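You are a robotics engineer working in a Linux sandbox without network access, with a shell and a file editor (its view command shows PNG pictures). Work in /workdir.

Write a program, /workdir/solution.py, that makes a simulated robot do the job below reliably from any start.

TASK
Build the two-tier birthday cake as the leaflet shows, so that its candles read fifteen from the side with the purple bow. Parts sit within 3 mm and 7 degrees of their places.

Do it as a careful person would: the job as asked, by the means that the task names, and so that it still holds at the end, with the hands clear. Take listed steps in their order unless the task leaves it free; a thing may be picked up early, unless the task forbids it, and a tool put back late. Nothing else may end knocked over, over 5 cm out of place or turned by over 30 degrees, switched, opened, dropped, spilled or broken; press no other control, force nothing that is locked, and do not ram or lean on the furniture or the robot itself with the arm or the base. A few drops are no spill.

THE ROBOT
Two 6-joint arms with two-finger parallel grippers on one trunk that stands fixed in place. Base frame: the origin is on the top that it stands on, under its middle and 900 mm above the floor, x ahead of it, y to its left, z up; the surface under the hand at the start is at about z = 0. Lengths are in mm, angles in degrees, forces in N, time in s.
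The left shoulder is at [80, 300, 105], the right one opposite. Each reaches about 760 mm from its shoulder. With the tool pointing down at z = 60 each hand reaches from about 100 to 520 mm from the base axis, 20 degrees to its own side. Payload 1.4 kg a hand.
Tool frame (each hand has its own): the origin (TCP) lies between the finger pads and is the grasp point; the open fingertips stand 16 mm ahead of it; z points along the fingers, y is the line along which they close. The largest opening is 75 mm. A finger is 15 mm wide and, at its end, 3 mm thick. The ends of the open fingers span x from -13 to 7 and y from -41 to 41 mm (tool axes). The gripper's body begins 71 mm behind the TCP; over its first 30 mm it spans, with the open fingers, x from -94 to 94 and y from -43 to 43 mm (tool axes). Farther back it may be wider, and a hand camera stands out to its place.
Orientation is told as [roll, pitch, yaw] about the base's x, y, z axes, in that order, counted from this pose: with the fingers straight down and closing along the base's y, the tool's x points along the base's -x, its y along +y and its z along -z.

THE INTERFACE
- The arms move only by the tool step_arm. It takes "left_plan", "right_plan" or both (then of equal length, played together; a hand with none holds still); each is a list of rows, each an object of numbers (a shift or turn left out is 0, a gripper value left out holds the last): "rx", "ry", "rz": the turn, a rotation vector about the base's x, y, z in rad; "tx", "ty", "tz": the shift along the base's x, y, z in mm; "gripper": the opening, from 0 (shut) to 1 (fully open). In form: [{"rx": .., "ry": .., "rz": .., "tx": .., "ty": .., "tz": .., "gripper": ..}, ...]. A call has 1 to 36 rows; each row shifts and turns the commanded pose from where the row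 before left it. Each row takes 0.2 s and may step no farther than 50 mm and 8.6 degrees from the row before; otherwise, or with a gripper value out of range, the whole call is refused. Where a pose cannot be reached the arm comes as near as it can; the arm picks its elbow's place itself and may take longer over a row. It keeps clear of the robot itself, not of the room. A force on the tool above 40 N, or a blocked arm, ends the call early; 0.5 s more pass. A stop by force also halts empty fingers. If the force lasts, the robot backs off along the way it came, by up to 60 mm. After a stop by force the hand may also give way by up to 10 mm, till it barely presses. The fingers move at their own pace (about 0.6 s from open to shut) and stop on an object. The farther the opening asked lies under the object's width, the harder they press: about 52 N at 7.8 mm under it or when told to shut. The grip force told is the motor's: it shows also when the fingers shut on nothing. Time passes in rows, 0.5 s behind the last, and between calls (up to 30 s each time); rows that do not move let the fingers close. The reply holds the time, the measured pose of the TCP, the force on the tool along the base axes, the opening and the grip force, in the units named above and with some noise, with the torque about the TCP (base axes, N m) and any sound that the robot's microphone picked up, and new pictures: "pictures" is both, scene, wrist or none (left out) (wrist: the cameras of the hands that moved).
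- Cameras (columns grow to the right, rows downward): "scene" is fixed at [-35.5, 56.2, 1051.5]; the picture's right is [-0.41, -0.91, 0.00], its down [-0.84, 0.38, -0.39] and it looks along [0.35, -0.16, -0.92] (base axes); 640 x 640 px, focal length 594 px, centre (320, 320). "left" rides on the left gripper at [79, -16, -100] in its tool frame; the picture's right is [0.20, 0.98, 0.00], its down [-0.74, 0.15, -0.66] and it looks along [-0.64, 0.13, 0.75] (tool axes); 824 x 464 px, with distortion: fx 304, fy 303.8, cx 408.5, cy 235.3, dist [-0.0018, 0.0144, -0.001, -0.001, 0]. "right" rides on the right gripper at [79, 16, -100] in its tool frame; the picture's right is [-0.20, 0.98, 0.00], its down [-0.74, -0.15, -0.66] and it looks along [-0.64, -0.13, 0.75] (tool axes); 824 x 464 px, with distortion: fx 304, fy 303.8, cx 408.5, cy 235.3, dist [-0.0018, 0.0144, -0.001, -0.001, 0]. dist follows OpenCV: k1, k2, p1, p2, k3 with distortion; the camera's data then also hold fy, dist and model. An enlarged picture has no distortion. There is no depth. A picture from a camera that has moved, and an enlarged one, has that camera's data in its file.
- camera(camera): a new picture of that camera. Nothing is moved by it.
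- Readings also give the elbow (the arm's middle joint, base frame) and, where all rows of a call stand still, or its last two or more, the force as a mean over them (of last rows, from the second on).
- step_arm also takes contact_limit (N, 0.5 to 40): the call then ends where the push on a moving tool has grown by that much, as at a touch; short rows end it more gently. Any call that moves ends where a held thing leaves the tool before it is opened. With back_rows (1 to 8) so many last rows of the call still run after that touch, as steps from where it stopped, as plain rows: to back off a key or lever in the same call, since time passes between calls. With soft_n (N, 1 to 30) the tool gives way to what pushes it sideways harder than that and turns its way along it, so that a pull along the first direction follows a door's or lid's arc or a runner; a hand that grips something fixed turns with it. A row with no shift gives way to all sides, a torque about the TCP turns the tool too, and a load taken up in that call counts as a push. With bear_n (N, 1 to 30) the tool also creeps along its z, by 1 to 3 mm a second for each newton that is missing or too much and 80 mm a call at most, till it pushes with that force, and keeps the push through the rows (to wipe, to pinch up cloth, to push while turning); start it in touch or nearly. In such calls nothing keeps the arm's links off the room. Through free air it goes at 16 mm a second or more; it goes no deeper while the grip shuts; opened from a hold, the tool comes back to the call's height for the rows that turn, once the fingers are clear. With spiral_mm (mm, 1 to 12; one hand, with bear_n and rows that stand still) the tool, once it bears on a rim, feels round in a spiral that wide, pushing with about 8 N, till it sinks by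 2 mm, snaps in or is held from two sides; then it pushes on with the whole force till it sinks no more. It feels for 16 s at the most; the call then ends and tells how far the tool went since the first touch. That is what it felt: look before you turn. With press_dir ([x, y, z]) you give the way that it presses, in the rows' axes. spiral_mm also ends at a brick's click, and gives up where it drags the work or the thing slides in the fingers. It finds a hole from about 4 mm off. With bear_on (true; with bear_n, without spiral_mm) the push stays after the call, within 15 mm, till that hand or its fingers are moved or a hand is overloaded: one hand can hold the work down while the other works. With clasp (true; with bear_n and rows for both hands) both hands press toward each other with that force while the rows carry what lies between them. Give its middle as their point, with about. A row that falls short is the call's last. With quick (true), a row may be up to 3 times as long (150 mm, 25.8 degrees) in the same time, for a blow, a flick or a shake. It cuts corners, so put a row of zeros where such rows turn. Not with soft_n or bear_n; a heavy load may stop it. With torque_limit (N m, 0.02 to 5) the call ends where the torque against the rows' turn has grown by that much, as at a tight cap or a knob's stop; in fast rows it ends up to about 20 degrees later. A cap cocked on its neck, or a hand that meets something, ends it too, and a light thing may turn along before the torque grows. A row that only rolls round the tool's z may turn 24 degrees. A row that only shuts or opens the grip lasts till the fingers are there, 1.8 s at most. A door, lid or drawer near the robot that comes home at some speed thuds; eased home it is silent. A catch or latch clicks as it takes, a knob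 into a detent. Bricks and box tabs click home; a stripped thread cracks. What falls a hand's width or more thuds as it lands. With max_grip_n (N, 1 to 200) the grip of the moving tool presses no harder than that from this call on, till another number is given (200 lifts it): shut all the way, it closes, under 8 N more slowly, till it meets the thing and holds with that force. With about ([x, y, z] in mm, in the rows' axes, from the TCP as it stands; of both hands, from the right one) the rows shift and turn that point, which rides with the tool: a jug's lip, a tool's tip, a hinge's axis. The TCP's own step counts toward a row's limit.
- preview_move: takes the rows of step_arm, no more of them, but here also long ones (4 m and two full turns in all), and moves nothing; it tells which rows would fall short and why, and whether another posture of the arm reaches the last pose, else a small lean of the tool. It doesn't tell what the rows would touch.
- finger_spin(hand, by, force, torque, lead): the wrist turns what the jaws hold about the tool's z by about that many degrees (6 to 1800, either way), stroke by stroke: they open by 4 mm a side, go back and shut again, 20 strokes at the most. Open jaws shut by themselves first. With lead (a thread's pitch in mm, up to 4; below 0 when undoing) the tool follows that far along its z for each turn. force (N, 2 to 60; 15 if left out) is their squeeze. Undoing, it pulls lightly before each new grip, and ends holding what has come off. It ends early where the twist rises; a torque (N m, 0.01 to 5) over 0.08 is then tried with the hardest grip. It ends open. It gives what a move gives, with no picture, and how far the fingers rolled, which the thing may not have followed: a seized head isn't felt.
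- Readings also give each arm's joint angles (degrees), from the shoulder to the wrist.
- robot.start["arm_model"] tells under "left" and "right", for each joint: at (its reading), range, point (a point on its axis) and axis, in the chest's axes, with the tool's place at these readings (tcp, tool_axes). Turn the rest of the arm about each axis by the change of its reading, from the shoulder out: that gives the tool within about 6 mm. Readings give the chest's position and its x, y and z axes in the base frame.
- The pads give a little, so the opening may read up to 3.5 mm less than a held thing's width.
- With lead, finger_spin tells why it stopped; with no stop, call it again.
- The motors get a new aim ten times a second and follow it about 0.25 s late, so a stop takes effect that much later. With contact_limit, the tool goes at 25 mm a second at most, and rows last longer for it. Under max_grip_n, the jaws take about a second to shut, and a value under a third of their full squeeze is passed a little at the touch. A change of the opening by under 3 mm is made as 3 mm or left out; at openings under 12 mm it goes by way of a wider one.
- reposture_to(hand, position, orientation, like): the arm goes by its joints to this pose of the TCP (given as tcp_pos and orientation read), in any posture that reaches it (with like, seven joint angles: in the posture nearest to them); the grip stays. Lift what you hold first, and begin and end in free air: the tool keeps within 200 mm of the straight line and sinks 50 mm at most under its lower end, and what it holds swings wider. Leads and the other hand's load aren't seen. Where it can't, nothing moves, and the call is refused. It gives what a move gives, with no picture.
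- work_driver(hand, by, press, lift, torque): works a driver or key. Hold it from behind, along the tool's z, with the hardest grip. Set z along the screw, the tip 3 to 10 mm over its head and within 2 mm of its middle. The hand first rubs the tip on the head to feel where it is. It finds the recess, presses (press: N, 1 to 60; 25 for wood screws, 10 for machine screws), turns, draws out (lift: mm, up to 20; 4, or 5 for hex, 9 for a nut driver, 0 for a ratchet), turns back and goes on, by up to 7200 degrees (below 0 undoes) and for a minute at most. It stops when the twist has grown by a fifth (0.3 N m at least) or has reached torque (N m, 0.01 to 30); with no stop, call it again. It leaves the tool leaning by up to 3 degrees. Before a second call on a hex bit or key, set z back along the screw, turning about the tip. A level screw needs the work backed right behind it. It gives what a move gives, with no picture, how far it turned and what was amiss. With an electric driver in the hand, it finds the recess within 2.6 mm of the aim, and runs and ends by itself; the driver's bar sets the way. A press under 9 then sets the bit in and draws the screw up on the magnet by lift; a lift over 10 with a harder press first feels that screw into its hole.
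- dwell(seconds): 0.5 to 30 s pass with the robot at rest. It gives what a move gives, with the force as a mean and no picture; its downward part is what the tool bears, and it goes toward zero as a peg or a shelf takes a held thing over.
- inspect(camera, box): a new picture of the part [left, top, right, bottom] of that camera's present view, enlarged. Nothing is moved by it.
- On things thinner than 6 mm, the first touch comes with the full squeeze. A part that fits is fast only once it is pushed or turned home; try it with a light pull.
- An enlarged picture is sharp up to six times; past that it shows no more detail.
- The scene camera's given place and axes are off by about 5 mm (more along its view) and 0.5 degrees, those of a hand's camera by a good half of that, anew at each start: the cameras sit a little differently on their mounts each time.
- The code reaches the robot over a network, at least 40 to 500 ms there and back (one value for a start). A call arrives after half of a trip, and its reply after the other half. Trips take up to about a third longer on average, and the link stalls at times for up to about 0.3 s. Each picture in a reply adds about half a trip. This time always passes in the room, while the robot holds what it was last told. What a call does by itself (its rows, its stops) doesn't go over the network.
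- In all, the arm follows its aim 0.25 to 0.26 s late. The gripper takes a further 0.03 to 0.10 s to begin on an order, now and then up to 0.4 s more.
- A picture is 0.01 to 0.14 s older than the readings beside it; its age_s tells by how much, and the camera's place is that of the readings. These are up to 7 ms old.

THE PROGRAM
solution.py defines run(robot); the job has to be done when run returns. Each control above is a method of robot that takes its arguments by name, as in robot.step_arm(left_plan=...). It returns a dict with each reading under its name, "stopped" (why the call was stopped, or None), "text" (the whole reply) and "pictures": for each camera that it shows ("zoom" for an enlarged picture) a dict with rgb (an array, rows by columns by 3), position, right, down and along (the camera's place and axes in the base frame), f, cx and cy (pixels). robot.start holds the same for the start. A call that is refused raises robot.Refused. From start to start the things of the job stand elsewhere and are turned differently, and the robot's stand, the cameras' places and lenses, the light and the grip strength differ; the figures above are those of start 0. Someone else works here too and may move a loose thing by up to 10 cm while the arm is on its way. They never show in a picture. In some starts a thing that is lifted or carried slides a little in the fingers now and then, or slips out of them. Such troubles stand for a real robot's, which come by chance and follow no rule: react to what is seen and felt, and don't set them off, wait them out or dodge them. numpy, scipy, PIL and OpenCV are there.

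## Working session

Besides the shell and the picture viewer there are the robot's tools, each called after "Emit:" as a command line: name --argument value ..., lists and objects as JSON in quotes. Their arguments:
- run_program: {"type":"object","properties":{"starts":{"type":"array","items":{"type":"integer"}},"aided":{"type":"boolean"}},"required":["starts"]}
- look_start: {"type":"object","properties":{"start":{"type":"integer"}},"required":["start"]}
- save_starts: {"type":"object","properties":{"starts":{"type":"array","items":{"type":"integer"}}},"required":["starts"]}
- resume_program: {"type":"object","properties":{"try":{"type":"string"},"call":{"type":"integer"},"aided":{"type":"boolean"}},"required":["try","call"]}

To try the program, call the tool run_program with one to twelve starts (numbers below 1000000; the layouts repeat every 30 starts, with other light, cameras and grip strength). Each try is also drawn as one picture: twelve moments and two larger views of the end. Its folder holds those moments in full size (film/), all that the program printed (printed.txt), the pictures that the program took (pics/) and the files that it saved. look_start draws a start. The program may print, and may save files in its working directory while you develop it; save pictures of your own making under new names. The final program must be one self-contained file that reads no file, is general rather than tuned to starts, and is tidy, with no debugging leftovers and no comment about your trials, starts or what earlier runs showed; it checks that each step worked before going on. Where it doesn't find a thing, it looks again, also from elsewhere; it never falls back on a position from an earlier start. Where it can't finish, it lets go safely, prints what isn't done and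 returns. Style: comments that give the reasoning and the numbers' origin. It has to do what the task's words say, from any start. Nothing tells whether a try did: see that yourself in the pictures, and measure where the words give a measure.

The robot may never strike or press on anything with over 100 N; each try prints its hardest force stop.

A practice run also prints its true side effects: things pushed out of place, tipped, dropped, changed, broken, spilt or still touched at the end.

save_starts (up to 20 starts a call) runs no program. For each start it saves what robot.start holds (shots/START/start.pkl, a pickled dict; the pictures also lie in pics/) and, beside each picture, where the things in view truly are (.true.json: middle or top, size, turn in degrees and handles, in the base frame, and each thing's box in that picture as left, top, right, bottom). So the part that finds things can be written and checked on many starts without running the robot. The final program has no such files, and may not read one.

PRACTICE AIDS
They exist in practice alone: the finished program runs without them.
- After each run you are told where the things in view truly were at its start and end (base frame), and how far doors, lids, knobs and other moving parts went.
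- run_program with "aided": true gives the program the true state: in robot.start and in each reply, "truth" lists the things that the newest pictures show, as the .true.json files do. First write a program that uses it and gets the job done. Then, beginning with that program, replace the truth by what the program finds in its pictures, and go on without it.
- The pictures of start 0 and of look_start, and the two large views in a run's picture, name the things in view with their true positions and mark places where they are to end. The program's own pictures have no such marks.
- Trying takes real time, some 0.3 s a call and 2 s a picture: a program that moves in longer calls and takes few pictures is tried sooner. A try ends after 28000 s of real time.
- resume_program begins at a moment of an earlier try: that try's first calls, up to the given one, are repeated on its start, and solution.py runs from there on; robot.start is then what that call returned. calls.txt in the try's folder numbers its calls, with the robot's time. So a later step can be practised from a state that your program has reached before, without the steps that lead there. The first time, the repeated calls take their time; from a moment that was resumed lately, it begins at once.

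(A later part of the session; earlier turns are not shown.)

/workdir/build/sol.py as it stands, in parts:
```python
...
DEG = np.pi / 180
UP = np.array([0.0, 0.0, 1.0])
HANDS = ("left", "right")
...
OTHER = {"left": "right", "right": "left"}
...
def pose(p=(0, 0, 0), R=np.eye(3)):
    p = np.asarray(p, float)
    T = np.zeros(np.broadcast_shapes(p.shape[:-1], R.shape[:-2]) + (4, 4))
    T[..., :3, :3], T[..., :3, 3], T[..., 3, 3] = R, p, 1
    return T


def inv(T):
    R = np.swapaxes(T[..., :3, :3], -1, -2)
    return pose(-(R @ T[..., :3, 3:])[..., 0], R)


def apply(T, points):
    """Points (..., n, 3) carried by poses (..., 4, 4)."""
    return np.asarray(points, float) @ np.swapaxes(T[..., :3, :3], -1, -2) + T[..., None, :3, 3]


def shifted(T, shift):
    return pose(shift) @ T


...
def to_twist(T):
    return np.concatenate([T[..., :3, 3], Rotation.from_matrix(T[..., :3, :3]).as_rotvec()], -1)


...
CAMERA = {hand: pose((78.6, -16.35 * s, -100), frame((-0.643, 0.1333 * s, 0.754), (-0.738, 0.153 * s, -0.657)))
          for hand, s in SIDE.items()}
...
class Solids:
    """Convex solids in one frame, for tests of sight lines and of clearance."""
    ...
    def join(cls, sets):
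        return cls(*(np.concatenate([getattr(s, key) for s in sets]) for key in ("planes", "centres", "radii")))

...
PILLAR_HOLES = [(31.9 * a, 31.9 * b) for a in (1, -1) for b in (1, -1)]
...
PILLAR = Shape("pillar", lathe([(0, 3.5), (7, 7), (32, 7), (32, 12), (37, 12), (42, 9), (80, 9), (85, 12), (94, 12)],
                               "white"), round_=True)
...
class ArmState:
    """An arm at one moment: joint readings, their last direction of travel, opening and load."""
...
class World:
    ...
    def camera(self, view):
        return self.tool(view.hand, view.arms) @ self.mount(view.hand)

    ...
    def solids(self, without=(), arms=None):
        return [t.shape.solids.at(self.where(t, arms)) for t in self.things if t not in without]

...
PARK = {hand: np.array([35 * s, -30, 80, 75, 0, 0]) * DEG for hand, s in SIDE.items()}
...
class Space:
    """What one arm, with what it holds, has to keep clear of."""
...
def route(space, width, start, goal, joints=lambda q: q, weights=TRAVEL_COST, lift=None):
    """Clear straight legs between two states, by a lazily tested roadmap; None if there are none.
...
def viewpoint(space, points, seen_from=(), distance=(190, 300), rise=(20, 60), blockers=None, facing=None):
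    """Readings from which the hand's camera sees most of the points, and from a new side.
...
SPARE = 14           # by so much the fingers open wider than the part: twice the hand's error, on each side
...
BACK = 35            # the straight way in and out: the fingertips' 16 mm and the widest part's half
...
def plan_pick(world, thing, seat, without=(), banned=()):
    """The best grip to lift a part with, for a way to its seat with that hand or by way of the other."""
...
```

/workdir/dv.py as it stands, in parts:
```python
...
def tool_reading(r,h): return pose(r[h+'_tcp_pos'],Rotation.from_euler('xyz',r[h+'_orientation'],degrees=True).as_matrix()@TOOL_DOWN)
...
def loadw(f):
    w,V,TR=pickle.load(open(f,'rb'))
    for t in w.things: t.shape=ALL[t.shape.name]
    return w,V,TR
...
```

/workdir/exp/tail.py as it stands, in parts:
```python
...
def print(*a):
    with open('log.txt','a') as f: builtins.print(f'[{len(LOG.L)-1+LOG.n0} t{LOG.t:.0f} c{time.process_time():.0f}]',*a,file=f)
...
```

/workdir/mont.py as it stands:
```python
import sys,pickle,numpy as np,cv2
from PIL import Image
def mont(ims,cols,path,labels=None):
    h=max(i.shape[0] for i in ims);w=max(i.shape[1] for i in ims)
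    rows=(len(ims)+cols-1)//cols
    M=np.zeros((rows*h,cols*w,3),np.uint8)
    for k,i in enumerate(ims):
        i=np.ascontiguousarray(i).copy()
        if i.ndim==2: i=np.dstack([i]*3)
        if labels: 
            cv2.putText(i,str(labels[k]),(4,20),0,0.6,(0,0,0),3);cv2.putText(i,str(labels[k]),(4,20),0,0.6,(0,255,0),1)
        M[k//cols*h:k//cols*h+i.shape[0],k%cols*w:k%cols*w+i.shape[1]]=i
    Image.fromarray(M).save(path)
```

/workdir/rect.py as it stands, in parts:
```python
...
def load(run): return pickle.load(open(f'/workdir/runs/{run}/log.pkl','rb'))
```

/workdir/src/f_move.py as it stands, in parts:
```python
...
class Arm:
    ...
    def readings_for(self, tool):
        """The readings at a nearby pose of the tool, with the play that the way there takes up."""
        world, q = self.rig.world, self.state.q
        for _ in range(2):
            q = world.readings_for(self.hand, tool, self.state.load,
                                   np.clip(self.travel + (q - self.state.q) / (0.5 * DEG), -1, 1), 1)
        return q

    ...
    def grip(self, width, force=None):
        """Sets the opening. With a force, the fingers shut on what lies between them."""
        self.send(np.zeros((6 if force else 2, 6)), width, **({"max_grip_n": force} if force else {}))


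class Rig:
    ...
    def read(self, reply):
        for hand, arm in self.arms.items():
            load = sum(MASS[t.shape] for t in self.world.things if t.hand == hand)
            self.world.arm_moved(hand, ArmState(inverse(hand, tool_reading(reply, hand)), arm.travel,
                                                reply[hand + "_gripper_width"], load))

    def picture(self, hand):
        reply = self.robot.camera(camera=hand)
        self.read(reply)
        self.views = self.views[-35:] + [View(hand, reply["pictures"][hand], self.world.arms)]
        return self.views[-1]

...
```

```bash
cd /workdir && cat src/f_move.py src/g_job.py; cat exp/tail.py build.py
```

```text
# ---------------------------------------------------------------- moving

class Setback(Exception):
    """A step did not work. What follows is to look again and plan anew."""


# A joint stays put till its aim is this far ahead (measured in slow to-and-fro moves), and a
# load pulls it down by SAG for each N m.
FRICTION = np.array([0.4, 0.6, 0.85, 0.9, 0.8, 0.7]) * DEG
SAG = np.array([0.7, 0.7, 0.7, 3.0, 3.0, 3.0]) * DEG
JOINT_SETS = [list(s) for n in (1, 2, 3, 6) for s in itertools.combinations(range(6), n)]


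def tool_reading(reply, hand):
    R = Rotation.from_euler("xyz", reply[hand + "_orientation"], degrees=True).as_matrix()
    return pose(reply[hand + "_tcp_pos"], R @ TOOL_DOWN)


def steps_of(poses):
    """The shifts and turns, in the base's axes, that lead from each pose to the next."""
    turns = Rotation.from_matrix(poses[1:, :3, :3] @ poses[:-1, :3, :3].transpose(0, 2, 1)).as_rotvec()
    return np.hstack([np.diff(poses[:, :3, 3], axis=0), turns])


def rows_needed(steps):
    """In rows of 47 mm and 8.2 degrees: a little under the interface's limits."""
    return np.maximum(np.linalg.norm(steps[:, :3], axis=1) / 47, np.linalg.norm(steps[:, 3:], axis=1) / (8.2 * DEG))


class Arm:
    """One arm: it turns wanted joint readings into rows, and makes up for the joints' friction."""

    def __init__(self, rig, hand):
        self.rig, self.hand, self.aim = rig, hand, tool_reading(rig.robot.start, hand)
        self.lead, self.travel, self.bias = np.zeros(6), np.zeros(6), np.zeros(6)

    @property
    def state(self):
        return self.rig.world.arms[self.hand]

    @property
    def tool(self):
        return self.rig.world.tool(self.hand)

    def send(self, steps, width=None, **options):
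        for first in range(0, len(steps), 36):
            rows = [dict(zip(("tx", "ty", "tz", "rx", "ry", "rz"), map(float, step))) for step in steps[first:first + 36]]
            if width is not None:
                rows[0]["gripper"] = float(np.clip(width / 75, 0, 1))
            reply = self.rig.robot.step_arm(**{self.hand + "_plan": rows}, **options)
            self.rig.read(reply)
            if reply["stopped"] or "out of reach" in reply["text"]:
                self.aim, self.lead, self.bias = tool_reading(reply, self.hand), np.zeros(6), np.zeros(6)
                raise Setback(f"the {self.hand} arm stopped: {reply['stopped'] or 'out of reach'}")

    def follow(self, path, width=None, rest=1):
        """Goes through readings, a row for each, with each joint's aim ahead by its friction."""
        aims, before = [], self.state.q
        for q in path:
            self.lead = np.clip(self.lead + (q - before) / (0.1 * DEG), -1, 1)
            self.travel = np.clip(self.travel + (q - before) / (0.5 * DEG), -1, 1)
            sag = SAG * (weight_torques(q, self.state.load) - weight_torques(q, 0))
            aims.append(np.clip(q + FRICTION * self.lead + self.bias - sag, JOINT_MIN + DEG, JOINT_MAX - DEG))
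            before = q
        poses = np.concatenate([self.aim[None], forward(self.hand, np.array(aims))])
        steps = steps_of(poses)
        parts = np.maximum(np.ceil(rows_needed(steps)), 1).astype(int)
        self.aim = poses[-1]
        self.send(np.vstack([np.repeat(steps / parts[:, None], parts, axis=0), np.zeros((rest, 6))]), width)

    def run_legs(self, legs, width=None, pace=1.0):
        """Follows a route, easing into and out of each leg so that no corner is cut."""
        path = []
        for leg in legs:
            count = max(1.5 * rows_needed(steps_of(forward(self.hand, leg))).max() * (len(leg) - 1),
                        np.abs(leg[-1] - leg[0]).max() / (8 * DEG))
            u = np.linspace(0, 1, int(count / pace) + 3)[1:]
            at = (u - 0.5 * np.sin(2 * np.pi * u) / (2 * np.pi)) * (len(leg) - 1)
            path += list(np.array([np.interp(at, range(len(leg)), joint) for joint in leg.T]).T)
        self.follow(path, width)

    def readings_for(self, tool):
        """The readings at a nearby pose of the tool, with the play that the way there takes up."""
        world, q = self.rig.world, self.state.q
        for _ in range(2):
            q = world.readings_for(self.hand, tool, self.state.load,
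                                   np.clip(self.travel + (q - self.state.q) / (0.5 * DEG), -1, 1), 1)
        return q

    def slide(self, goal, width=None, step=9.0, rest=1):
        """Takes the tool straight to a pose, `step` mm a row."""
        start = self.tool
        twist = to_twist(inv(start) @ goal)
        count = int(max(np.linalg.norm(twist[:3]), 200 * np.linalg.norm(twist[3:])) / step) + 1
        self.follow(self.readings_for(start @ from_twist(np.linspace(0, 1, count + 1)[1:, None] * twist)), width, rest=rest)

    def settle(self, goal, point, within, tries=5):
        """Corrects the tool's pose till a point on it is `within` of its goal, and thrice that upward.

        A joint that is moved lands some 0.2 degrees off, so the fewest that will do are moved.
        """
        weights = np.array([1, 1, 1 / 3, 25, 25, 25])
        for _ in range(tries):
            here, there = (pose(apply(T, point[None])[0]) for T in (self.tool, goal))
            miss = weights * steps_of(np.array([self.tool @ pose(point), goal @ pose(point)]))[0]
            if np.linalg.norm(miss) < within:
                return
            J = weights[:, None] * joint_twists(self.hand, self.rig.world.true_joints(self.hand, self.state), here)
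            fits = [(s, np.linalg.lstsq(J[:, s], miss, rcond=None)[0]) for s in JOINT_SETS]
            moved, change = min(fits, key=lambda f: ((J[:, f[0]] @ f[1] - miss) ** 2).sum()
                                + (0.12 * DEG) ** 2 * (J[:, f[0]] ** 2).sum() + 100 * (f[1] ** 2).sum())
            wanted = self.state.q.copy()
            wanted[moved] += change
            self.lead = 0.3 * self.lead
            self.lead[moved] = np.sign(change)
            self.follow([wanted])
            self.bias += np.clip(0.5 * (wanted - self.state.q), -0.3 * DEG, 0.3 * DEG)

    def grip(self, width, force=None):
        """Sets the opening. With a force, the fingers shut on what lies between them."""
        self.send(np.zeros((6 if force else 2, 6)), width, **({"max_grip_n": force} if force else {}))


class Rig:
    """Both arms with their cameras, and the filter that they feed."""

    def __init__(self, robot):
        self.robot, self.arms = robot, {}
        self.world = World({hand: ArmState(inverse(hand, tool_reading(robot.start, hand)), np.zeros(6),
                                           robot.start[hand + "_gripper_width"]) for hand in HANDS})
        self.arms = {hand: Arm(self, hand) for hand in HANDS}
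        self.views = [View(hand, robot.start["pictures"][hand], self.world.arms) for hand in HANDS]

    def read(self, reply):
        for hand, arm in self.arms.items():
            load = sum(MASS[t.shape] for t in self.world.things if t.hand == hand)
            self.world.arm_moved(hand, ArmState(inverse(hand, tool_reading(reply, hand)), arm.travel,
                                                reply[hand + "_gripper_width"], load))

    def picture(self, hand):
        reply = self.robot.camera(camera=hand)
        self.read(reply)
        self.views = self.views[-35:] + [View(hand, reply["pictures"][hand], self.world.arms)]
        return self.views[-1]

    def space(self, hand, extra=()):
        other = OTHER[hand]
        return Space(self.world, hand, others=[self.world.arm_solids(other, self.world.arms[other]), *extra])

    def go(self, hand, q, width=None, extra=(), ask=True):
        """Takes an arm to readings q by a clear route; if need be, the other arm makes way."""
        arm = self.arms[hand]
        level = any(t.hand == hand and t.shape is SMALL_CAKE for t in self.world.things)
        space, wide = self.space(hand, extra), max(arm.state.width, width or 0)
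        alone = Space(self.world, hand, others=list(extra))
        if ask and space.gap(q[None], wide)[0] < alone.gap(q[None], wide, MARGIN)[0] - 2:
            self.make_way(OTHER[hand], extra)
            return self.go(hand, q, width, extra, False)
        legs = (level_route(space, wide, arm.tool, self.world.chain_at(hand, q, space.load)[0]) if level
                else route(space, wide, arm.state.q, q))
        if legs is None and ask:
            self.make_way(OTHER[hand], extra)
            return self.go(hand, q, width, extra, False)
        if legs is None:
            raise Setback(f"no clear route for the {hand} arm")
        arm.run_legs(legs, width, 0.5 if level else 1)

    def make_way(self, hand, extra=()):
        if not any(t.hand == hand for t in self.world.things):
            self.go(hand, PARK[hand], extra=extra, ask=False)
# ---------------------------------------------------------------- the job

# Postures (degrees) that show the table from many sides and with all joints well turned, so that
# the arms' errors can be told apart. They and the ways between them keep the hand above the
# height of the cakes, and away from the far side, where tall things stand.
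SURVEY = {
    "right": [(26, -2, 106, 78, -65, 22), (43, 8, 80, 74, -19, 98), (14, -31, 110, 75, -52, 100), (-5, -48, 120, 78, -48, 61),
              (34, -37, 99, 76, 26, -49), (-9, -42, 79, 72, 39, -110), (-48, -5, 77, 72, -3, -109), (-10, -16, 83, 79, 54, -56)],
    "left": [(-33, -46, 122, 79, 73, -42), (-34, -39, 82, 80, 56, -96), (-10, -13, 92, 81, 31, -88), (-16, -14, 67, 60, 5, -106),
             (21, 14, 48, 77, 5, -111), (-38, 14, 65, 79, -14, 6), (-40, -6, 61, 78, -32, 71), (-21, -20, 53, 68, 20, 110),
             (-10, 8, 74, 80, -46, 94), (13, 1, 91, 75, -42, 100), (3, -26, 91, 79, -59, 55)]}
PARTS = [*CANDLES.values(), *2 * list(ROSES.values()), *4 * [PILLAR], CROWN]
UNSEEN = Solids.of(box((150, 760), (-700, 700), (0, 112)))      # where parts may stand that are not yet found
GRIP_FORCE = {SMALL_CAKE: 45}
FITS = 0.55          # the share of an outline that has to be found; wrong poses come to under 0.5


class Job:
    def __init__(self, robot):
        self.rig = Rig(robot)
        self.world, self.arms = self.rig.world, self.rig.arms
        self.cake, self.seated = None, {}

    def named(self, shape):
        return [t for t in self.world.things if t.shape is shape]

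    # -- looking

    def look(self, hand, *things):
        """Takes a picture and learns from it. Gives the share of each thing's outline that is found."""
        view, shares = self.rig.picture(hand), []
        for landmark in [self.cake] + [t for board in BOARDS.values() for t in self.named(board)]:
            if landmark not in things:
                self.world.measure(view, landmark, need=0.65)
        for thing in things:
            lines = self.world.measure(view, thing, need=FITS)
            shares.append(np.nan if lines is None else lines.share)
        return shares

    def view_from(self, hand, points, seen_from=(), extra=(), without=(), **options):
        """Moves a hand's camera to where it sees the points."""
        other = self.world.arm_solids(OTHER[hand], self.world.arms[OTHER[hand]])
        blockers = Solids.join(self.world.solids(without) + [other] + [s for s in extra if s is not UNSEEN])
        for q in viewpoint(self.rig.space(hand, extra), points, seen_from, blockers=blockers, **options)[:2]:
            try:
                self.rig.go(hand, q, 10, extra, ask=False)
                return True
            except Setback as setback:
                print(setback)
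        return False

    def survey(self):
        def visit(hand, q, width=2):
            self.arms[hand].run_legs([np.linspace(self.arms[hand].state.q, q, 60)], width)

        for hand in HANDS:
            visit(hand, HOME)
            self.rig.picture(hand)
            visit(hand, PARK[hand])
        for hand, postures in SURVEY.items():
            visit(hand, HOME)
            for q in postures:
                visit(hand, np.array(q) * DEG)
                self.rig.picture(hand)
            visit(hand, HOME)
            visit(hand, PARK[hand])
        self.cake = find_landmarks(self.world, self.rig.views)
        find_bottle(self.world, self.rig.views)
        find_small_cake(self.world, self.rig.views, (100, -620, 0), (520, 200, 24))

    def cover(self, low, high, most):
        """Takes pictures of those places in a box that fewer than four views show, `most` at most."""
        points = np.stack(np.meshgrid(np.arange(low[0], high[0], 25), np.arange(low[1], high[1], 25), 24.0), -1).reshape(-1, 3)
        points = points[Solids.join(self.world.solids() + [ROOM]).gap(points, 0) > 8]
        points = points[np.min([np.linalg.norm(points - base, axis=1) for base in BASE.values()], axis=0) > 100]
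        eyes, seen = [], []
        for k in range(len(self.rig.views) + most):
            if k >= len(self.rig.views):
                lack = np.maximum(4 - np.sum(seen, axis=0), 0) ** 2
                near = np.linalg.norm(points[:, None] - points, axis=-1) < 130
                worst = (near @ lack).argmax()
                which = near[worst] & (lack > 0)
                hand = "left" if points[worst, 1] > -60 else "right"
                before = [eye for eye, shown in zip(eyes, seen) if shown[which].mean() > 0.5]
                if lack[which].sum() < 30 or not self.view_from(hand, points[which], before, [UNSEEN], distance=(260, 400), rise=(35, 80)):
                    return
                self.look(hand)
            view = self.rig.views[min(k, len(self.rig.views) - 1)]
            camera = self.world.camera(view)
            eyes.append(camera[:3, 3])
            seen.append(view.shows(view.pixels(apply(inv(camera), points))) & ~self.world.blockers(view).hide(eyes[-1], points))

    def find_bow(self):
        """Turns the large cake's frame so that its x axis points at the bow."""
        for attempt in range(4):
            shares, seen = bow_shares(self.world, self.rig.views, self.cake)
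            open_ = (shares > 0.05) | (seen < 0.6)
            if shares.max() > 0.4 or open_.sum() == 1:
                side = shares.argmax() if shares.max() > 0.4 else open_.argmax()
                self.world.reset(self.cake, self.cake.T @ pose(R=rot(2, side * np.pi / 2)), (0.7, 0.7, 0.2, 0.1, 0.1, 0.4))
                return
            # Of the sides that may have it, the one nearest to the robot is the easiest to see.
            sides = [self.cake.T @ pose(R=rot(2, k * np.pi / 2)) for k in np.flatnonzero(open_)]
            side = sorted(sides, key=lambda T: T[0, 0])[attempt // 2 % len(sides)]
            hand = "left" if side[1, 0] > -0.5 else "right"
            points = apply(side, BOW * (1.03, 1.03, 1))
            if self.view_from(hand, points, extra=[UNSEEN], facing=side[:3, 0], rise=(30, 65)):
                self.look(hand)
        raise Setback("the bow is not to be seen")

    def seats(self):
        """The leaflet's steps in order, each a list of shapes with their places."""
        big = self.cake.T
        small = self.named(SMALL_CAKE)[0].T
        return [[(PILLAR, big @ pose((x, y, BIG_TOP - SINKS[PILLAR]))) for x, y in PILLAR_HOLES],
                [(ROSES[name], big @ pose((x, y, BIG_TOP - 24))) for name, holes in ROSE_HOLES.items() for x, y in holes],
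                [(SMALL_CAKE, big @ pose((0, 0, 142 - SMALL_PEG)))],
                [(CROWN, small @ pose((0, 0, SMALL_TOP)))],
                [(CANDLES[name], small @ pose((x, y, SMALL_TOP - CANDLE_PEG))) for name, (x, y) in SLOTS.items()]]

    # -- gripping

    def take(self, thing, plan):
        """Grips a part where it lies, or from the other hand."""
        hand, giver, arm = plan.hand, thing.hand, self.arms[plan.hand]

        def tool(back):
            return self.world.where(thing) @ plan.grip @ pose((0, 0, -back))

        self.rig.go(hand, self.world.readings_for(hand, tool(BACK)), plan.width + SPARE, ask=giver is None)
        for back in (BACK / 2, 0):
            before = tool(0)
            if not self.look(hand, thing)[0] >= FITS:
                raise Setback(f"the {thing.shape.name} is not where it was")
            arm.slide(tool(back), plan.width + SPARE)
            arm.settle(tool(back), np.zeros(3), 2.5 if back else 1.3, 3)
        arm.grip(0, GRIP_FORCE.get(thing.shape, 25))
        if not plan.width - 6 < arm.state.width < plan.width + 5:
            print("width", arm.state.width, plan.width)
        self.world.hand_to(thing, hand)
        self.world.loosen(thing, (1.5, 4))
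        if giver:
            self.let_go(giver)
        else:
            arm.slide(shifted(arm.tool, lift_height(Thing(thing.shape, self.world.where(thing))) * UP))
        self.look(hand, thing)

    def let_go(self, hand):
        arm = self.arms[hand]
        arm.grip(arm.state.width + LET_GO + 2)
        arm.slide(arm.tool @ pose((0, 0, -BACK)))

    def hand_over(self, thing, plan):
        giver = thing.hand
        self.rig.go(giver, self.world.readings_for(giver, plan.at @ inv(thing.T)))
        self.look(giver, thing)
        self.take(thing, plan)

    def put(self, thing, seat_of, spin):
        """Lowers a held part into its seat, watched by both cameras."""
        hand, arm, depth = thing.hand, self.arms[thing.hand], SINKS[thing.shape]
        base = self.cake if thing.shape not in (CROWN, *CANDLES.values()) else self.named(SMALL_CAKE)[0]
        watcher = OTHER[hand]

        def tool(height):
            seat = seat_of() @ pose(R=rot(2, spin))
            return shifted(seat, height * UP) @ inv(thing.T)

        def height():
            return self.world.where(thing)[2, 3] - seat_of()[2, 3]

        poses = [tool(depth + 18), tool(0), tool(0) @ pose((0, 0, -BACK))]
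        states = [ArmState(self.world.readings_for(hand, T), 0, arm.state.width + LET_GO) for T in poses]
        points = apply(shifted(seat_of(), (depth + 4) * UP), thing.shape.skin)
        self.rig.go(hand, self.world.readings_for(hand, tool(depth + 18), MASS[thing.shape]))
        self.view_from(watcher, points, [apply(poses[1], CAMERA[hand][None, :3, 3])[0]],
                       [self.world.arm_solids(hand, state) for state in states], [thing], rise=(15, 50))
        self.world.loosen(thing, (1, 3))
        self.look(watcher, base, thing)
        self.look(hand, base, thing)
        tip = thing.T[:3, 3]
        arm.slide(tool(depth + 5))
        for attempt in range(6):
            arm.settle(tool(depth + 4), tip, 1.5, 3)
            self.look(watcher, base, thing)
            self.look(hand, base, thing)
            arm.settle(tool(depth + 3), tip, 0.7)
            arm.slide(tool(depth - 7), step=3)
            print("poke", round(height() - depth, 1), (self.world.where(thing)[:2, 3] - seat_of()[:2, 3]).round(1))
            if height() < depth - 3.5:
                break
            arm.slide(tool(depth + 4))
            self.world.loosen(thing, (0.7, 2))
        else:
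            raise Setback(f"the {thing.shape.name} does not find its hole")
        for _ in range(3):
            arm.slide(tool(-2), step=6)
            print("down", round(height(), 1), (self.world.where(thing)[:2, 3] - seat_of()[:2, 3]).round(1))
            if height() < 1.5:
                break
        self.world.hand_to(thing, None)
        self.let_go(hand)
        self.world.loosen(thing, (2, 4))
        shares = self.look(watcher, base, thing)[1], self.look(hand, base, thing)[1]
        off = inv(seat_of()) @ thing.T
        print("placed", np.round(shares, 2), off[:3, 3].round(1), round(angle_between(off[:3, 2], UP) / DEG, 1))

    def bring(self, thing, plan, seat_of):
        self.take(thing, plan)
        for _ in range(3):
            hand, held = thing.hand, Grips.present(thing, self.arms[thing.hand].state.width)
            costs = place_costs(self.world, hand, thing, held, seat_of())[0]
            if costs.min() < np.inf:
                return self.put(thing, seat_of, ALL_ROUND[costs.argmin()] * DEG)
            taking = place_costs(self.world, OTHER[hand], thing, Grips.of(thing.shape), seat_of()).min(1)
            plan = plan_handover(self.world, hand, thing, held, np.zeros(1), taking)[1]
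            if plan.hand is None:
                raise Setback("no hand-over")
            self.hand_over(thing, plan)

    def prepare(self):
        self.survey()
        self.find_bow()
        self.cover((110, -620), (400, -100), 3)
        self.cover((150, -50), (690, 500), 3)
        find_parts(self.world, self.rig.views, PARTS, *TABLE, self.named(BOARDS["right"])[0].T[None, :3, :3])

    def build(self):
        for step in range(5):
            order = sorted(range(len(self.seats()[step])), key=lambda k: -np.linalg.norm(self.seats()[step][k][1][:3, 3] - BASE["left"]))
            for k in order:
                if (step, k) in self.seated:
                    continue
                shape, seat = self.seats()[step][k]
                plans = [(plan_pick(self.world, t, seat), t) for t in self.named(shape) if t not in self.seated.values()]
                plan, thing = min(plans, key=lambda p: p[0].cost, default=(Plan(), None))
                print(shape.name, round(plan.cost, 1), plan.hand, plan.width)
                if plan.hand:
                    self.bring(thing, plan, lambda: self.seats()[step][k][1])
                    self.seated[step, k] = thing


def run(robot):
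    job = Job(robot)
    job.prepare()
    job.build()


# ======================================================== development tail
import os, pickle, time, traceback, builtins, sys
NAMES={'pillar':'white cake pillar','red rose':'red rose pick','yellow rose':'yellow rose pick','crown':'gold crown topper','candle 1':'purple one candle','candle 5':'purple five candle','small cake':'small pink cake','large cake':'large pink cake'}
np.set_printoptions(linewidth=200,suppress=True,precision=2)
class Log:
    def __init__(s,robot): s.r=robot;s.start=robot.start;s.Refused=robot.Refused;s.L=[('start',{},s.slim(robot.start))];s.t=robot.start['time'];s.n0=0;s.truth=[]
    def slim(s,r): return dict(r,pictures={c:{k:v for k,v in p.items() if k!='rgb'} for c,p in r['pictures'].items()})
    def __getattr__(s,n):
        if n.startswith('__'): raise AttributeError(n)
        def f(**k):
            r=getattr(s.r,n)(**k);s.L.append((n,k,s.slim(r)));s.t=r.get('time',s.t)
            if r['pictures']: s.truth=r.get('truth',[]);s.npic=s.__dict__.get('npic',0)+1
            return r
        return f
LOG=None
def print(*a):
    with open('log.txt','a') as f: builtins.print(f'[{len(LOG.L)-1+LOG.n0} t{LOG.t:.0f} c{time.process_time():.0f}]',*a,file=f)
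SHAPES={x.name:x for x in (BIG_CAKE,LEAFLET,*BOARDS.values(),*STATIONS,BOTTLE,BOTTLE_CAP)}
CLASSES={c.__name__:c for c in (Job,Rig,Arm,World,Thing,View,ArmState,Plan,Solids,Lines)}
class Pk(pickle.Pickler):
    def persistent_id(s,o):
        if isinstance(o,Shape): return 'S'+o.name
        if isinstance(o,Log): return 'R'
        if isinstance(o,type) and CLASSES.get(o.__name__) is o: return 'C'+o.__name__
class Un(pickle.Unpickler):
    def persistent_load(s,p): return SHAPES[p[1:]] if p[0]=='S' else CLASSES[p[1:]] if p[0]=='C' else LOG
def dump(o,f):
    with open(f,'wb') as h: Pk(h).dump(o)
def checkpoint(job):
    n=len(LOG.L)-1+LOG.n0;v=job.rig.views;job.rig.views=v if not job.seated else v[-4:];dump(job,f'ck{n}.pkl');job.rig.views=v;print('checkpoint',n)
_measure=World.measure
SEEN=[]
def measure(self,view,thing,guess=None,need=0.5):
    l=_measure(self,view,thing,guess,need)
    if getattr(view,'verbose',False) and thing.shape.name in NAMES:
        T=self.where(thing,view.arms);c=(T@thing.shape.middle)[:3,3];tt=[t for t in LOG.truth if t['name']==NAMES[thing.shape.name]];e=''
        if tt:
            t=min(tt,key=lambda t:np.linalg.norm(c-t['centre']));e=f"err {(c-t['centre']).round(1)} tilt {np.arccos(min(1,T[2,2]))/DEG:.0f}/{t['tilt']}"
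        if l is not None and (thing.shape is not BIG_CAKE or l.share<.65):
            print('  see',view.hand[0],thing.shape.name,thing.hand or '',f'{l.share:.2f} n{l.count}/{l.whole} s{l.surprise:.1f}',(l.twist*[1,1,1,57,57,57]).round(1),e)
            if thing.shape is not BIG_CAKE: save_crop(view,l)
    return l
def save_crop(view,l,size=200):
    lo=l.pixels.min(0);hi=l.pixels.max(0);c=(lo+hi)/2;w=(hi-lo).max()*.65+14;s=size/(2*w)
    M=np.array([[s,0,size/2-s*c[0]],[0,s,size/2-s*c[1]]]);im=cv2.warpAffine(view.rgb,M,(size,size),flags=cv2.INTER_CUBIC)
    for p,t in zip(l.pixels,l.trust):
        a=M@np.r_[p,1];cv2.circle(im,(int(a[0]*16),int(a[1]*16)),13,(0,255,0) if t>.6 else (255,0,255),-1,cv2.LINE_AA,4)
    os.makedirs('crops',exist_ok=True);cv2.imwrite(f'crops/{len(LOG.L)-1+LOG.n0:04d}_{len(os.listdir("crops")):03d}_{view.hand[0]}_{l.share*100:.0f}.jpg',im[...,::-1])
World.measure=measure
_look=Job.look
def look(self,hand,*things):
    p=self.rig.picture
    def picture(h):
        v=p(h);v.verbose=True;return v
    self.rig.picture=picture
    try: return _look(self,hand,*things)
    finally: del self.rig.picture;self.rig.views[-1].verbose=False
Job.look=look
_bring=Job.bring
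def bring(self,*a):
    checkpoint(self);return _bring(self,*a)
Job.bring=bring
_run=run
def run(robot):
    global LOG
    LOG=Log(robot)
    try:
        if RESUME:
            LOG.n0=RESUME[1];job=Un(open(f'/workdir/runs/{RESUME[0]}/ck{RESUME[1]}.pkl','rb')).load();job.build()
        else: _run(LOG)
    except Exception: print(traceback.format_exc());builtins.print(traceback.format_exc()[-300:])
    finally: pickle.dump(LOG.L,open('log.pkl','wb'))
import glob,sys,os
s='\n\n'.join(open(f).read() for f in sorted(glob.glob('/workdir/src/*.py')))
os.makedirs('/workdir/build',exist_ok=True)
if not os.path.exists('/workdir/build/sol.py') or open('/workdir/build/sol.py').read()!=s: open('/workdir/build/sol.py','w').write(s)
if sys.argv[0].endswith('build.py'):
    if 'final' in sys.argv: open('/workdir/solution.py','w').write(s)
    if 'dev' in sys.argv:
        r=(sys.argv[2],int(sys.argv[3])) if len(sys.argv)>3 else None
        open('/workdir/solution.py','w').write('import os\nos.environ["OPENBLAS_NUM_THREADS"]="1"\n'+s+f'\nRESUME={r!r}\n'+open('/workdir/exp/tail.py').read())
```

```bash
cd /workdir && cat dv.py | head -80; ls runs; python3 - <<'E'
import pickle,glob,numpy as np,sys
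sys.path.insert(0,'/workdir')
from dv import *
np.set_printoptions(suppress=True,precision=3,linewidth=200)
for s in (0,1,5,6):
    r=pickle.load(open(f'shots/{s}/start.pkl','rb'))
    for h in HANDS:
        p=r['pictures'][h]
        C=pose(p['position'],np.array([p['right'],p['down'],p['along']]).T)
        M=inv(tool_reading(r,h))@C
        print(s,h,to_twist(inv(CAMERA[h])@M)*[1,1,1,57.3,57.3,57.3], p['position'],p['right'],r[h+'_tcp_pos'],r[h+'_orientation'])
E
```

```text
# development helpers
import os,sys,glob,json,pickle,time,subprocess
os.environ.setdefault('OMP_NUM_THREADS','1');os.environ.setdefault('OPENBLAS_NUM_THREADS','1')
exec(open('/workdir/build.py').read(),{})
sys.path.insert(0,'/workdir/build');sys.path.insert(0,'/workdir')
import sol
from sol import *
from PIL import Image
from mont import mont
np.set_printoptions(linewidth=220,suppress=True,precision=2)
def loadrun(run):
    d=f'/workdir/runs/{run}';L=pickle.load(open(d+'/log.pkl','rb'));fs={}
    for f in sorted(glob.glob(d+'/pics/*.png'),key=lambda f:int(os.path.basename(f).split('_')[0])):
        fs.setdefault(os.path.basename(f)[:-4].split('_',1)[1],[]).append(f)
    for n,k,r in L:
        for c,p in r['pictures'].items():
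            f=fs[c].pop(0)
            if 'rgb' not in p: p['rgb']=np.array(Image.open(f).convert('RGB'))
    return L
SURV=[0,1,32,5,6,9,10,11,12,18,20,24]
def tool_reading(r,h): return pose(r[h+'_tcp_pos'],Rotation.from_euler('xyz',r[h+'_orientation'],degrees=True).as_matrix()@TOOL_DOWN)
def views_of(L):
    V=[];st={};T={}
    for n,k,r in L:
        for t in r.get('truth',[]): T[(t['name'],tuple(t['centre']))]=t
        if 'left_tcp_pos' in r:
            for h in HANDS:
                q=inverse(h,tool_reading(r,h));tr=np.zeros(6)
                if h in st: tr=np.clip(st[h].travel+(q-st[h].q)/(.5*DEG),-1,1)
                st[h]=ArmState(q,tr,r[h+'_gripper_width'])
        for c,p in r['pictures'].items():
            if c in HANDS: V.append(View(c,p,dict(st)))
    return V,list(T.values())
def draw(view,lines,im=None,s=1):
    im=cv2.resize(view.rgb,None,fx=s,fy=s,interpolation=cv2.INTER_CUBIC) if im is None else im
    if lines is not None:
        for p,n,e,t in zip(lines.pixels,lines.normals,lines.edges,lines.trust):
            a=(p+.5)*s-.5;cv2.circle(im,(int(a[0]*16),int(a[1]*16)),int(16*max(.6,s/3)),(0,255,0) if t>.6 else (255,0,0),-1,cv2.LINE_AA,4)
    return im
def crop(view,lines,size=300,pad=12):
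    lo=lines.pixels.min(0);hi=lines.pixels.max(0);c=(lo+hi)/2;w=(hi-lo).max()/2+pad;s=size/(2*w)
    M=np.array([[s,0,size/2-s*c[0]],[0,s,size/2-s*c[1]]]);im=cv2.warpAffine(view.rgb,M,(size,size),flags=cv2.INTER_CUBIC)
    for p,t in zip(lines.pixels,lines.trust):
        a=M@np.r_[p,1];cv2.circle(im,(int(a[0]*16),int(a[1]*16)),20,(0,255,0) if t>.6 else (255,0,255),-1,cv2.LINE_AA,4)
    return im
def truthT(t,dz=0): return pose((t['centre'][0],t['centre'][1],dz),rot(2,(t['yaw']-90)*DEG))
def named(TR,n): return [t for t in TR if t['name']==n]
def rectv(w,v,T,xr,yr,s=2,g=10,gain=1.3,axes=(0,1)):
    xs=np.arange(xr[0],xr[1],1/s);ys=np.arange(yr[1],yr[0],-1/s)
    X=T[:3,3]+xs[None,:,None]*T[:3,axes[0]]+ys[:,None,None]*T[:3,axes[1]]
    u=v.pixels(apply(inv(w.camera(v)),X));im=cv2.remap(v.rgb,u.astype(np.float32),None,cv2.INTER_CUBIC)
    im=(255*(im/255.)**(1/gain)).astype(np.uint8);o=im.copy()
    for x in range(int(np.ceil(xr[0]/g))*g,int(xr[1]),g): a=int(round((x-xr[0])*s));cv2.line(o,(a,0),(a,9999),(0,255,255),1)
    for y in range(int(np.ceil(yr[0]/g))*g,int(yr[1]),g): a=int(round((yr[1]-y)*s));cv2.line(o,(0,a),(9999,a),(0,255,255),1)
    im=cv2.addWeighted(im,.7,o,.3,0);gg=g*(1 if g*s>34 else 2)
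    for x in range(int(np.ceil(xr[0]/gg))*gg,int(xr[1]),gg): cv2.putText(im,str(x),(int((x-xr[0])*s)+1,11),0,.38,(255,255,0),1)
    for y in range(int(np.ceil(yr[0]/gg))*gg,int(yr[1]),gg): cv2.putText(im,str(y),(1,int((yr[1]-y)*s)-1),0,.38,(255,255,0),1)
    return im

def surveyed(s):
    V,TR=views_of(loadrun(f'007_start{s}'));w=World(V[0].arms);w.arms=V[-1].arms;cake=find_landmarks(w,V)
    tt=[truthT(named(TR,n)[0]) for n in ('large pink cake','dark trimmings board','dark tier board','leaflet')]
    cake.T=quarter_turn_nearest(cake.T,tt[0])
    a=np.array([complex(*T[:2,3]) for T in tt]);b=np.array([complex(*t.T[:2,3]) for t in w.things[:4]])
    r=((b-b.mean())*np.conj(a-a.mean())).sum();r/=abs(r);o=b.mean()-r*a.mean()
    w.G=pose((o.real,o.imag,0),rot(2,np.angle(r)));w.tt=tt   # true frame -> estimated frame
    return w,V,TR
ALL={x.name:x for x in (BIG_CAKE,LEAFLET,*BOARDS.values(),*STATIONS,BOTTLE,BOTTLE_CAP)}
def loadw(f):
    w,V,TR=pickle.load(open(f,'rb'))
    for t in w.things: t.shape=ALL[t.shape.name]
    return w,V,TR
def lean(G): return int(round(np.arctan2(G[2,0],-G[2,2])/DEG))
003_start14
004_start14
004_start21
004_start22
005_start15
005_start3
006_start7
007_start0
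007_start1
007_start10
007_start11
007_start12
007_start18
007_start20
007_start24
007_start32
007_start5
007_start6
007_start9
008_start14
009_start14
010_start10
010_start15
010_start22
010_start24
0 left [ 0.924 -0.869 -0.773 -0.016  0.036  0.052] [318.3 279.2 217.8] [-0.208  0.978 -0.012] [397.8, 293.9, 117.3] [-0.8, 0.2, 0.3]
0 right [-0.953 -0.329 -0.064  0.013  0.072  0.029] [ 320.1 -279.5  225.8] [0.209 0.978 0.011] [398.2, -294.3, 125.1] [0.7, 0.5, -0.4]
1 left [ 1.328 -0.155  0.017 -0.012 -0.036  0.052] [319.6 280.1 218.5] [-0.209  0.978 -0.011] [398.3, 294.5, 118.3] [-0.7, 0.1, 0.4]
1 right [-0.387 -0.717 -0.304 -0.041 -0.075  0.039] [ 319.8 -278.7  225.1] [0.208 0.978 0.011] [398.1, -293.7, 124.3] [0.8, 0.6, -0.2]
5 left [ 0.838 -0.697  0.051  0.093 -0.011 -0.005] [318.4 279.5 216.8] [-0.208  0.978 -0.01 ] [397.4, 294.5, 117.0] [-0.6, 0.1, 0.3]
5 right [-0.85  -0.378  0.159  0.03  -0.034  0.042] [ 319.5 -280.5  225.4] [0.202 0.979 0.01 ] [397.6, -294.7, 124.9] [0.7, 0.5, 0.1]
6 left [-0.889  0.123  0.385  0.043 -0.044  0.039] [319.7 277.4 213.3] [-0.205  0.979 -0.011] [397.2, 293.6, 112.9] [-0.7, 0.3, 0.2]
6 right [ 0.117 -0.078  0.473  0.024 -0.039 -0.037] [ 321.1 -278.6  225.3] [0.208 0.978 0.009] [398.3, -294.2, 124.7] [0.7, 0.6, -0.3]
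```

```bash
cd /workdir && python3 - <<'E'
import re
p='src/f_move.py';s=open(p).read()
s=s.replace('''        reply = self.robot.camera(camera=hand)
        self.read(reply)
''','''        # A row that stands still lets the arm come to rest, and gives readings along with the picture.
        reply = self.robot.step_arm(**{hand + "_plan": [{"tx": 0}]}, pictures="wrist")
        self.read(reply)
        if hand not in reply["pictures"]:
            print("no wrist picture")
            reply = self.robot.camera(camera=hand)
''')
open(p,'w').write(s)
E
cat > exp/t20.py <<'E'
import sys;sys.path.insert(0,'/workdir')
from dv import *
# offline dry run of the job with a fake robot that only follows rows: checks for crashes in route/viewpoint
s=int(sys.argv[1]);w,V,TR=loadw(f'tmp/p{s}.pkl')
for h in HANDS: w.arms[h]=ArmState(PARK[h],np.zeros(6),10)
cake=w.things[0]
t=time.time()
for th in w.things:
    if th.shape is PILLAR:
        seat=cake.T@pose((*PILLAR_HOLES[0],48));t=time.time();p=plan_pick(w,th,seat);print('plan',p.cost,p.hand,time.time()-t)
        if not p.hand: continue
        t=time.time();sp=Space(w,p.hand);q=w.readings_for(p.hand,th.T@p.grip@pose((0,0,-BACK)));legs=route(sp,p.width+SPARE,w.arms[p.hand].q,q);print(' route',legs and len(legs),time.time()-t)
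        t=time.time();qs=viewpoint(Space(w,OTHER[p.hand]),apply(shifted(seat,36*UP),PILLAR.skin),blockers=Solids.join(w.solids()),rise=(15,50));print(' view',(qs/DEG).round(0).tolist(),time.time()-t)
E
python3 exp/t20.py 32
```

```text
plan 0.5997213033260503 left 0.37898826599121094
 route 1 0.005227804183959961
 view [[31.0, 8.0, 97.0, 64.0, 42.0, -22.0], [31.0, -10.0, 120.0, 43.0, 40.0, -67.0], [20.0, 1.0, 124.0, 26.0, 60.0, -96.0], [42.0, 14.0, 76.0, 69.0, 30.0, 61.0]] 0.03425002098083496
plan 0.5997213033260503 left 0.2866642475128174
 route 1 0.0037813186645507812
 view [[25.0, 7.0, 108.0, 51.0, 58.0, -32.0], [19.0, 12.0, 114.0, 33.0, 73.0, -57.0], [47.0, -7.0, 101.0, 41.0, 21.0, -43.0], [28.0, -11.0, 118.0, 58.0, 35.0, -75.0]] 0.03395247459411621
plan 0.5997213033260503 left 0.2929236888885498
 route 1 0.004148244857788086
 view [[31.0, -3.0, 110.0, 50.0, 41.0, -58.0], [20.0, 6.0, 114.0, 52.0, 52.0, -39.0], [25.0, 23.0, 88.0, 72.0, 60.0, 9.0], [24.0, 10.0, 97.0, 57.0, 63.0, -9.0]] 0.034571170806884766
plan 0.5997213033260503 left 0.2376413345336914
 route 1 0.004575490951538086
 view [[29.0, 7.0, 95.0, 60.0, 43.0, -10.0], [26.0, 3.0, 105.0, 46.0, 63.0, -16.0], [40.0, 2.0, 90.0, 55.0, 37.0, -20.0], [23.0, 20.0, 96.0, 70.0, 56.0, 4.0]] 0.03335857391357422
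```

```bash
cd /workdir && python3 build.py dev
```

```text
(no output)
```

Emit:
run_program --starts '[32,6,11,0]' --aided true

```text
start 32: the program ran to its end; ended at 388 s after 165 calls; force stops 0; side effects: none; picture: runs/011_start32/film.png
truly, at the start (base frame, mm): large pink cake middle [291.0, 67.0, 40.0], turned -93.0 degrees; white cake pillar middle [281.0, 465.0, 57.0], turned 78.0 degrees; white cake pillar middle [430.0, 311.0, 57.0], turned 127.0 degrees; white cake pillar middle [487.0, 495.0, 47.0], turned 133.0 degrees; white cake pillar middle [542.0, 298.0, 57.0], turned 41.0 degrees; red rose pick middle [157.0, 327.0, 22.0], turned -138.0 degrees; red rose pick middle [407.0, 377.0, 21.0], turned -144.0 degrees; yellow rose pick middle [182.0, 232.0, 22.0], turned -95.0 degrees; yellow rose pick middle [514.0, 370.0, 34.0], turned -43.0 degrees; small pink cake middle [317.0, -202.0, 73.0], turned -84.0 degrees; purple one candle middle [166.0, -153.0, 44.0], turned -84.0 degrees; purple five candle middle [173.0, -227.0, 44.0], turned -84.0 degrees; gold crown topper middle [127.0, -101.0, 35.0], turned 34.0 degrees; dark tier board middle [274.0, -226.0, 15.0], turned -84.0 degrees; water bottle cap middle [382.0, 512.0, 7.0], turned -90.0 degrees; purple mug middle [616.0, -341.0, 46.0], turned -20.0 degrees
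truly, at the end (base frame, mm): large pink cake middle [291.0, 67.0, 40.0], turned -93.0 degrees; white cake pillar middle [258.0, 36.0, 95.0], turned 0.0 degrees; white cake pillar middle [325.0, 97.0, 95.0], turned 100.0 degrees; white cake pillar middle [321.0, 33.0, 95.0], turned 67.0 degrees; white cake pillar middle [261.0, 100.0, 95.0], turned -6.0 degrees; red rose pick middle [157.0, 327.0, 22.0], turned -138.0 degrees; red rose pick middle [407.0, 377.0, 21.0], turned -144.0 degrees; yellow rose pick middle [182.0, 232.0, 22.0], turned -95.0 degrees; yellow rose pick middle [514.0, 370.0, 34.0], turned -43.0 degrees; small pink cake middle [317.0, -202.0, 73.0], turned -84.0 degrees; purple one candle middle [166.0, -153.0, 44.0], turned -84.0 degrees; purple five candle middle [173.0, -227.0, 44.0], turned -84.0 degrees; gold crown topper middle [127.0, -101.0, 35.0], turned 34.0 degrees; dark trimmings board middle [418.0, 355.0, 22.0], turned -90.0 degrees; dark tier board middle [274.0, -226.0, 15.0], turned -84.0 degrees; leaflet middle [555.0, -35.0, 133.0], turned -91.0 degrees
]), width)
    ~~~~~~~~~^^^^^^^^^^^^^^^^^^^^^^^^^^^^^^^^^^^^^^^^^^^^^^^^^^^^^^^^^^^^^^^^^^^^^^^^^^^^^^^^^^^^^^^^^^^
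  File "solution.py", line 1538, in send
    raise Setback(f"the {self.hand} arm stopped: {reply['stopped'] or 'out of reach'}")
<run_path>.Setback: the left arm stopped: out of reach

start 6: the program ran to its end; ended at 878 s after 403 calls; force stops 0; side effects: cake top tier broken; cake candle one is still touched; picture: runs/011_start6/film.png
truly, at the start (base frame, mm): large pink cake middle [276.0, -161.0, 40.0], turned -97.0 degrees; white cake pillar middle [394.0, 110.0, 57.0], turned -23.0 degrees; white cake pillar middle [441.0, 200.0, 57.0], turned 151.0 degrees; white cake pillar middle [396.0, 167.0, 57.0], turned -106.0 degrees; white cake pillar middle [296.0, 162.0, 57.0], turned -159.0 degrees; red rose pick middle [614.0, 60.0, 11.0], turned -56.0 degrees; red rose pick middle [336.0, -36.0, 11.0], turned -20.0 degrees; yellow rose pick middle [547.0, 269.0, 21.0], turned 164.0 degrees; yellow rose pick middle [307.0, 24.0, 17.0], turned -38.0 degrees; small pink cake middle [338.0, -425.0, 73.0], turned -90.0 degrees; purple one candle middle [193.0, -361.0, 44.0], turned -90.0 degrees; purple five candle middle [193.0, -435.0, 44.0], turned -90.0 degrees; gold crown topper middle [181.0, -572.0, 45.0], turned 11.0 degrees; water bottle cap middle [382.0, 312.0, 7.0], turned -90.0 degrees; leaflet middle [548.0, -220.0, 133.0], turned -90.0 degrees; dark trimmings board middle [418.0, 155.0, 22.0], turned -90.0 degrees
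truly, at the end (base frame, mm): large pink cake middle [276.0, -161.0, 40.0], turned -97.0 degrees; white cake pillar middle [304.0, -197.0, 95.0], turned 12.0 degrees; white cake pillar middle [249.0, -125.0, 95.0], turned 128.0 degrees; white cake pillar middle [312.0, -133.0, 95.0], turned -154.0 degrees; white cake pillar middle [241.0, -189.0, 95.0], turned -124.0 degrees; red rose pick middle [614.0, 60.0, 11.0], turned -56.0 degrees; red rose pick middle [336.0, -36.0, 11.0], turned -20.0 degrees; yellow rose pick middle [355.0, -171.0, 80.0], turned -2.0 degrees; small pink cake middle [278.0, -163.0, 185.0], turned -95.0 degrees; purple one candle middle [250.0, -137.0, 226.0], turned -98.0 degrees; purple five candle middle [193.0, -436.0, 44.0], turned -90.0 degrees; gold crown topper middle [278.0, -162.0, 231.0], turned -159.0 degrees; leaflet middle [548.0, -220.0, 133.0], turned -90.0 degrees; dark tier board middle [293.0, -445.0, 15.0], turned -90.0 degrees; dark trimmings board middle [418.0, 155.0, 22.0], turned -90.0 degrees
  return self.put(thing, seat_of, ALL_ROUND[costs.argmin()] * DEG)
           ~~~~~~~~^^^^^^^^^^^^^^^^^^^^^^^^^^^^^^^^^^^^^^^^^^^^^^^^^
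  File "solution.py", line 1855, in put
    raise Setback(f"the {thing.shape.name} does not find its hole")
<run_path>.Setback: the candle 1 does not find its hole

start 11: the program ran to its end; ended at 310 s after 120 calls; force stops 0; side effects: none; picture: runs/011_start11/film.png
truly, at the start (base frame, mm): large pink cake middle [303.0, -101.0, 40.0], turned -89.0 degrees; white cake pillar middle [556.0, 328.0, 47.0], turned 131.0 degrees; white cake pillar middle [525.0, 74.0, 57.0], turned 17.0 degrees; white cake pillar middle [302.0, 39.0, 42.0], turned -12.0 degrees; white cake pillar middle [376.0, 148.0, 57.0], turned -16.0 degrees; red rose pick middle [308.0, 289.0, 34.0], turned 151.0 degrees; red rose pick middle [430.0, 138.0, 35.0], turned 178.0 degrees; yellow rose pick middle [498.0, 246.0, 21.0], turned 28.0 degrees; yellow rose pick middle [603.0, 179.0, 11.0], turned -178.0 degrees; small pink cake middle [332.0, -368.0, 73.0], turned -91.0 degrees; purple one candle middle [188.0, -302.0, 44.0], turned -91.0 degrees; purple five candle middle [187.0, -376.0, 44.0], turned -91.0 degrees; gold crown topper middle [149.0, -486.0, 45.0], turned 4.0 degrees; water bottle cap middle [382.0, 362.0, 7.0], turned -90.0 degrees; dark trimmings board middle [407.0, 202.0, 22.0], turned -91.0 degrees; dark tier board middle [286.0, -388.0, 15.0], turned -91.0 degrees
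truly, at the end (base frame, mm): large pink cake middle [303.0, -101.0, 40.0], turned -89.0 degrees; white cake pillar middle [272.0, -134.0, 95.0], turned 109.0 degrees; white cake pillar middle [525.0, 74.0, 57.0], turned 17.0 degrees; white cake pillar middle [301.0, 39.0, 42.0], turned -13.0 degrees; white cake pillar middle [336.0, -133.0, 95.0], turned 41.0 degrees; red rose pick middle [308.0, 289.0, 34.0], turned 151.0 degrees; red rose pick middle [433.0, 142.0, 34.0], turned 179.0 degrees; yellow rose pick middle [498.0, 246.0, 21.0], turned 28.0 degrees; yellow rose pick middle [603.0, 179.0, 11.0], turned -178.0 degrees; small pink cake middle [332.0, -368.0, 73.0], turned -91.0 degrees; purple one candle middle [188.0, -302.0, 44.0], turned -91.0 degrees; purple five candle middle [187.0, -376.0, 44.0], turned -91.0 degrees; gold crown topper middle [149.0, -486.0, 45.0], turned 4.0 degrees; dark trimmings board middle [407.0, 202.0, 22.0], turned -91.0 degrees; water bottle middle [678.0, 254.0, 106.0], turned -98.0 degrees; leaflet middle [548.0, -172.0, 133.0], turned -89.0 degrees
a)
                            ~~~~~~^^^^^^^^^
  File "solution.py", line 1869, in bring
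    self.take(thing, plan)
    ~~~~~~~~~^^^^^^^^^^^^^
  File "solution.py", line 1794, in take
    raise Setback(f"the {thing.shape.name} is not where it was")
<run_path>.Setback: the pillar is not where it was

start 0: the program ran to its end; ended at 501 s after 230 calls; force stops 0; side effects: none; picture: runs/011_start0/film.png
truly, at the start (base frame, mm): large pink cake middle [272.0, -93.0, 40.0], turned -89.0 degrees; white cake pillar middle [551.0, 284.0, 57.0], turned -131.0 degrees; white cake pillar middle [569.0, 174.0, 47.0], turned -32.0 degrees; white cake pillar middle [561.0, 84.0, 18.0], turned -80.0 degrees; white cake pillar middle [329.0, 113.0, 57.0], turned -135.0 degrees; red rose pick middle [416.0, 313.0, 21.0], turned -92.0 degrees; red rose pick middle [426.0, 209.0, 21.0], turned 84.0 degrees; yellow rose pick middle [492.0, 58.0, 11.0], turned 77.0 degrees; yellow rose pick middle [438.0, -5.0, 11.0], turned 163.0 degrees; small pink cake middle [335.0, -387.0, 73.0], turned -91.0 degrees; purple one candle middle [191.0, -321.0, 44.0], turned -91.0 degrees; gold crown topper middle [114.0, -428.0, 14.0], turned -47.0 degrees; water bottle cap middle [382.0, 362.0, 7.0], turned -90.0 degrees; dark trimmings board middle [418.0, 205.0, 22.0], turned -90.0 degrees; leaflet middle [548.0, -170.0, 133.0], turned -90.0 degrees; dark tier board middle [290.0, -407.0, 15.0], turned -91.0 degrees
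truly, at the end (base frame, mm): large pink cake middle [272.0, -93.0, 40.0], turned -89.0 degrees; white cake pillar middle [303.0, -61.0, 95.0], turned -103.0 degrees; white cake pillar middle [240.0, -126.0, 95.0], turned -96.0 degrees; white cake pillar middle [239.0, -62.0, 95.0], turned -94.0 degrees; white cake pillar middle [305.0, -125.0, 95.0], turned -69.0 degrees; red rose pick middle [273.0, -173.0, 80.0], turned 16.0 degrees; red rose pick middle [426.0, 209.0, 21.0], turned 84.0 degrees; yellow rose pick middle [492.0, 58.0, 11.0], turned 77.0 degrees; yellow rose pick middle [438.0, -5.0, 11.0], turned 163.0 degrees; small pink cake middle [335.0, -387.0, 73.0], turned -91.0 degrees; purple one candle middle [191.0, -321.0, 44.0], turned -91.0 degrees; purple five candle middle [190.0, -396.0, 44.0], turned -91.0 degrees; gold crown topper middle [114.0, -428.0, 14.0], turned -47.0 degrees; dark trimmings board middle [418.0, 205.0, 22.0], turned -90.0 degrees; leaflet middle [548.0, -170.0, 133.0], turned -90.0 degrees; water bottle middle [678.0, 254.0, 106.0], turned -98.0 degrees
                          ~~~~~~^^^^^^^^^
  File "solution.py", line 1869, in bring
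    self.take(thing, plan)
    ~~~~~~~~~^^^^^^^^^^^^^
  File "solution.py", line 1794, in take
    raise Setback(f"the {thing.shape.name} is not where it was")
<run_path>.Setback: the yellow rose is not where it was
```

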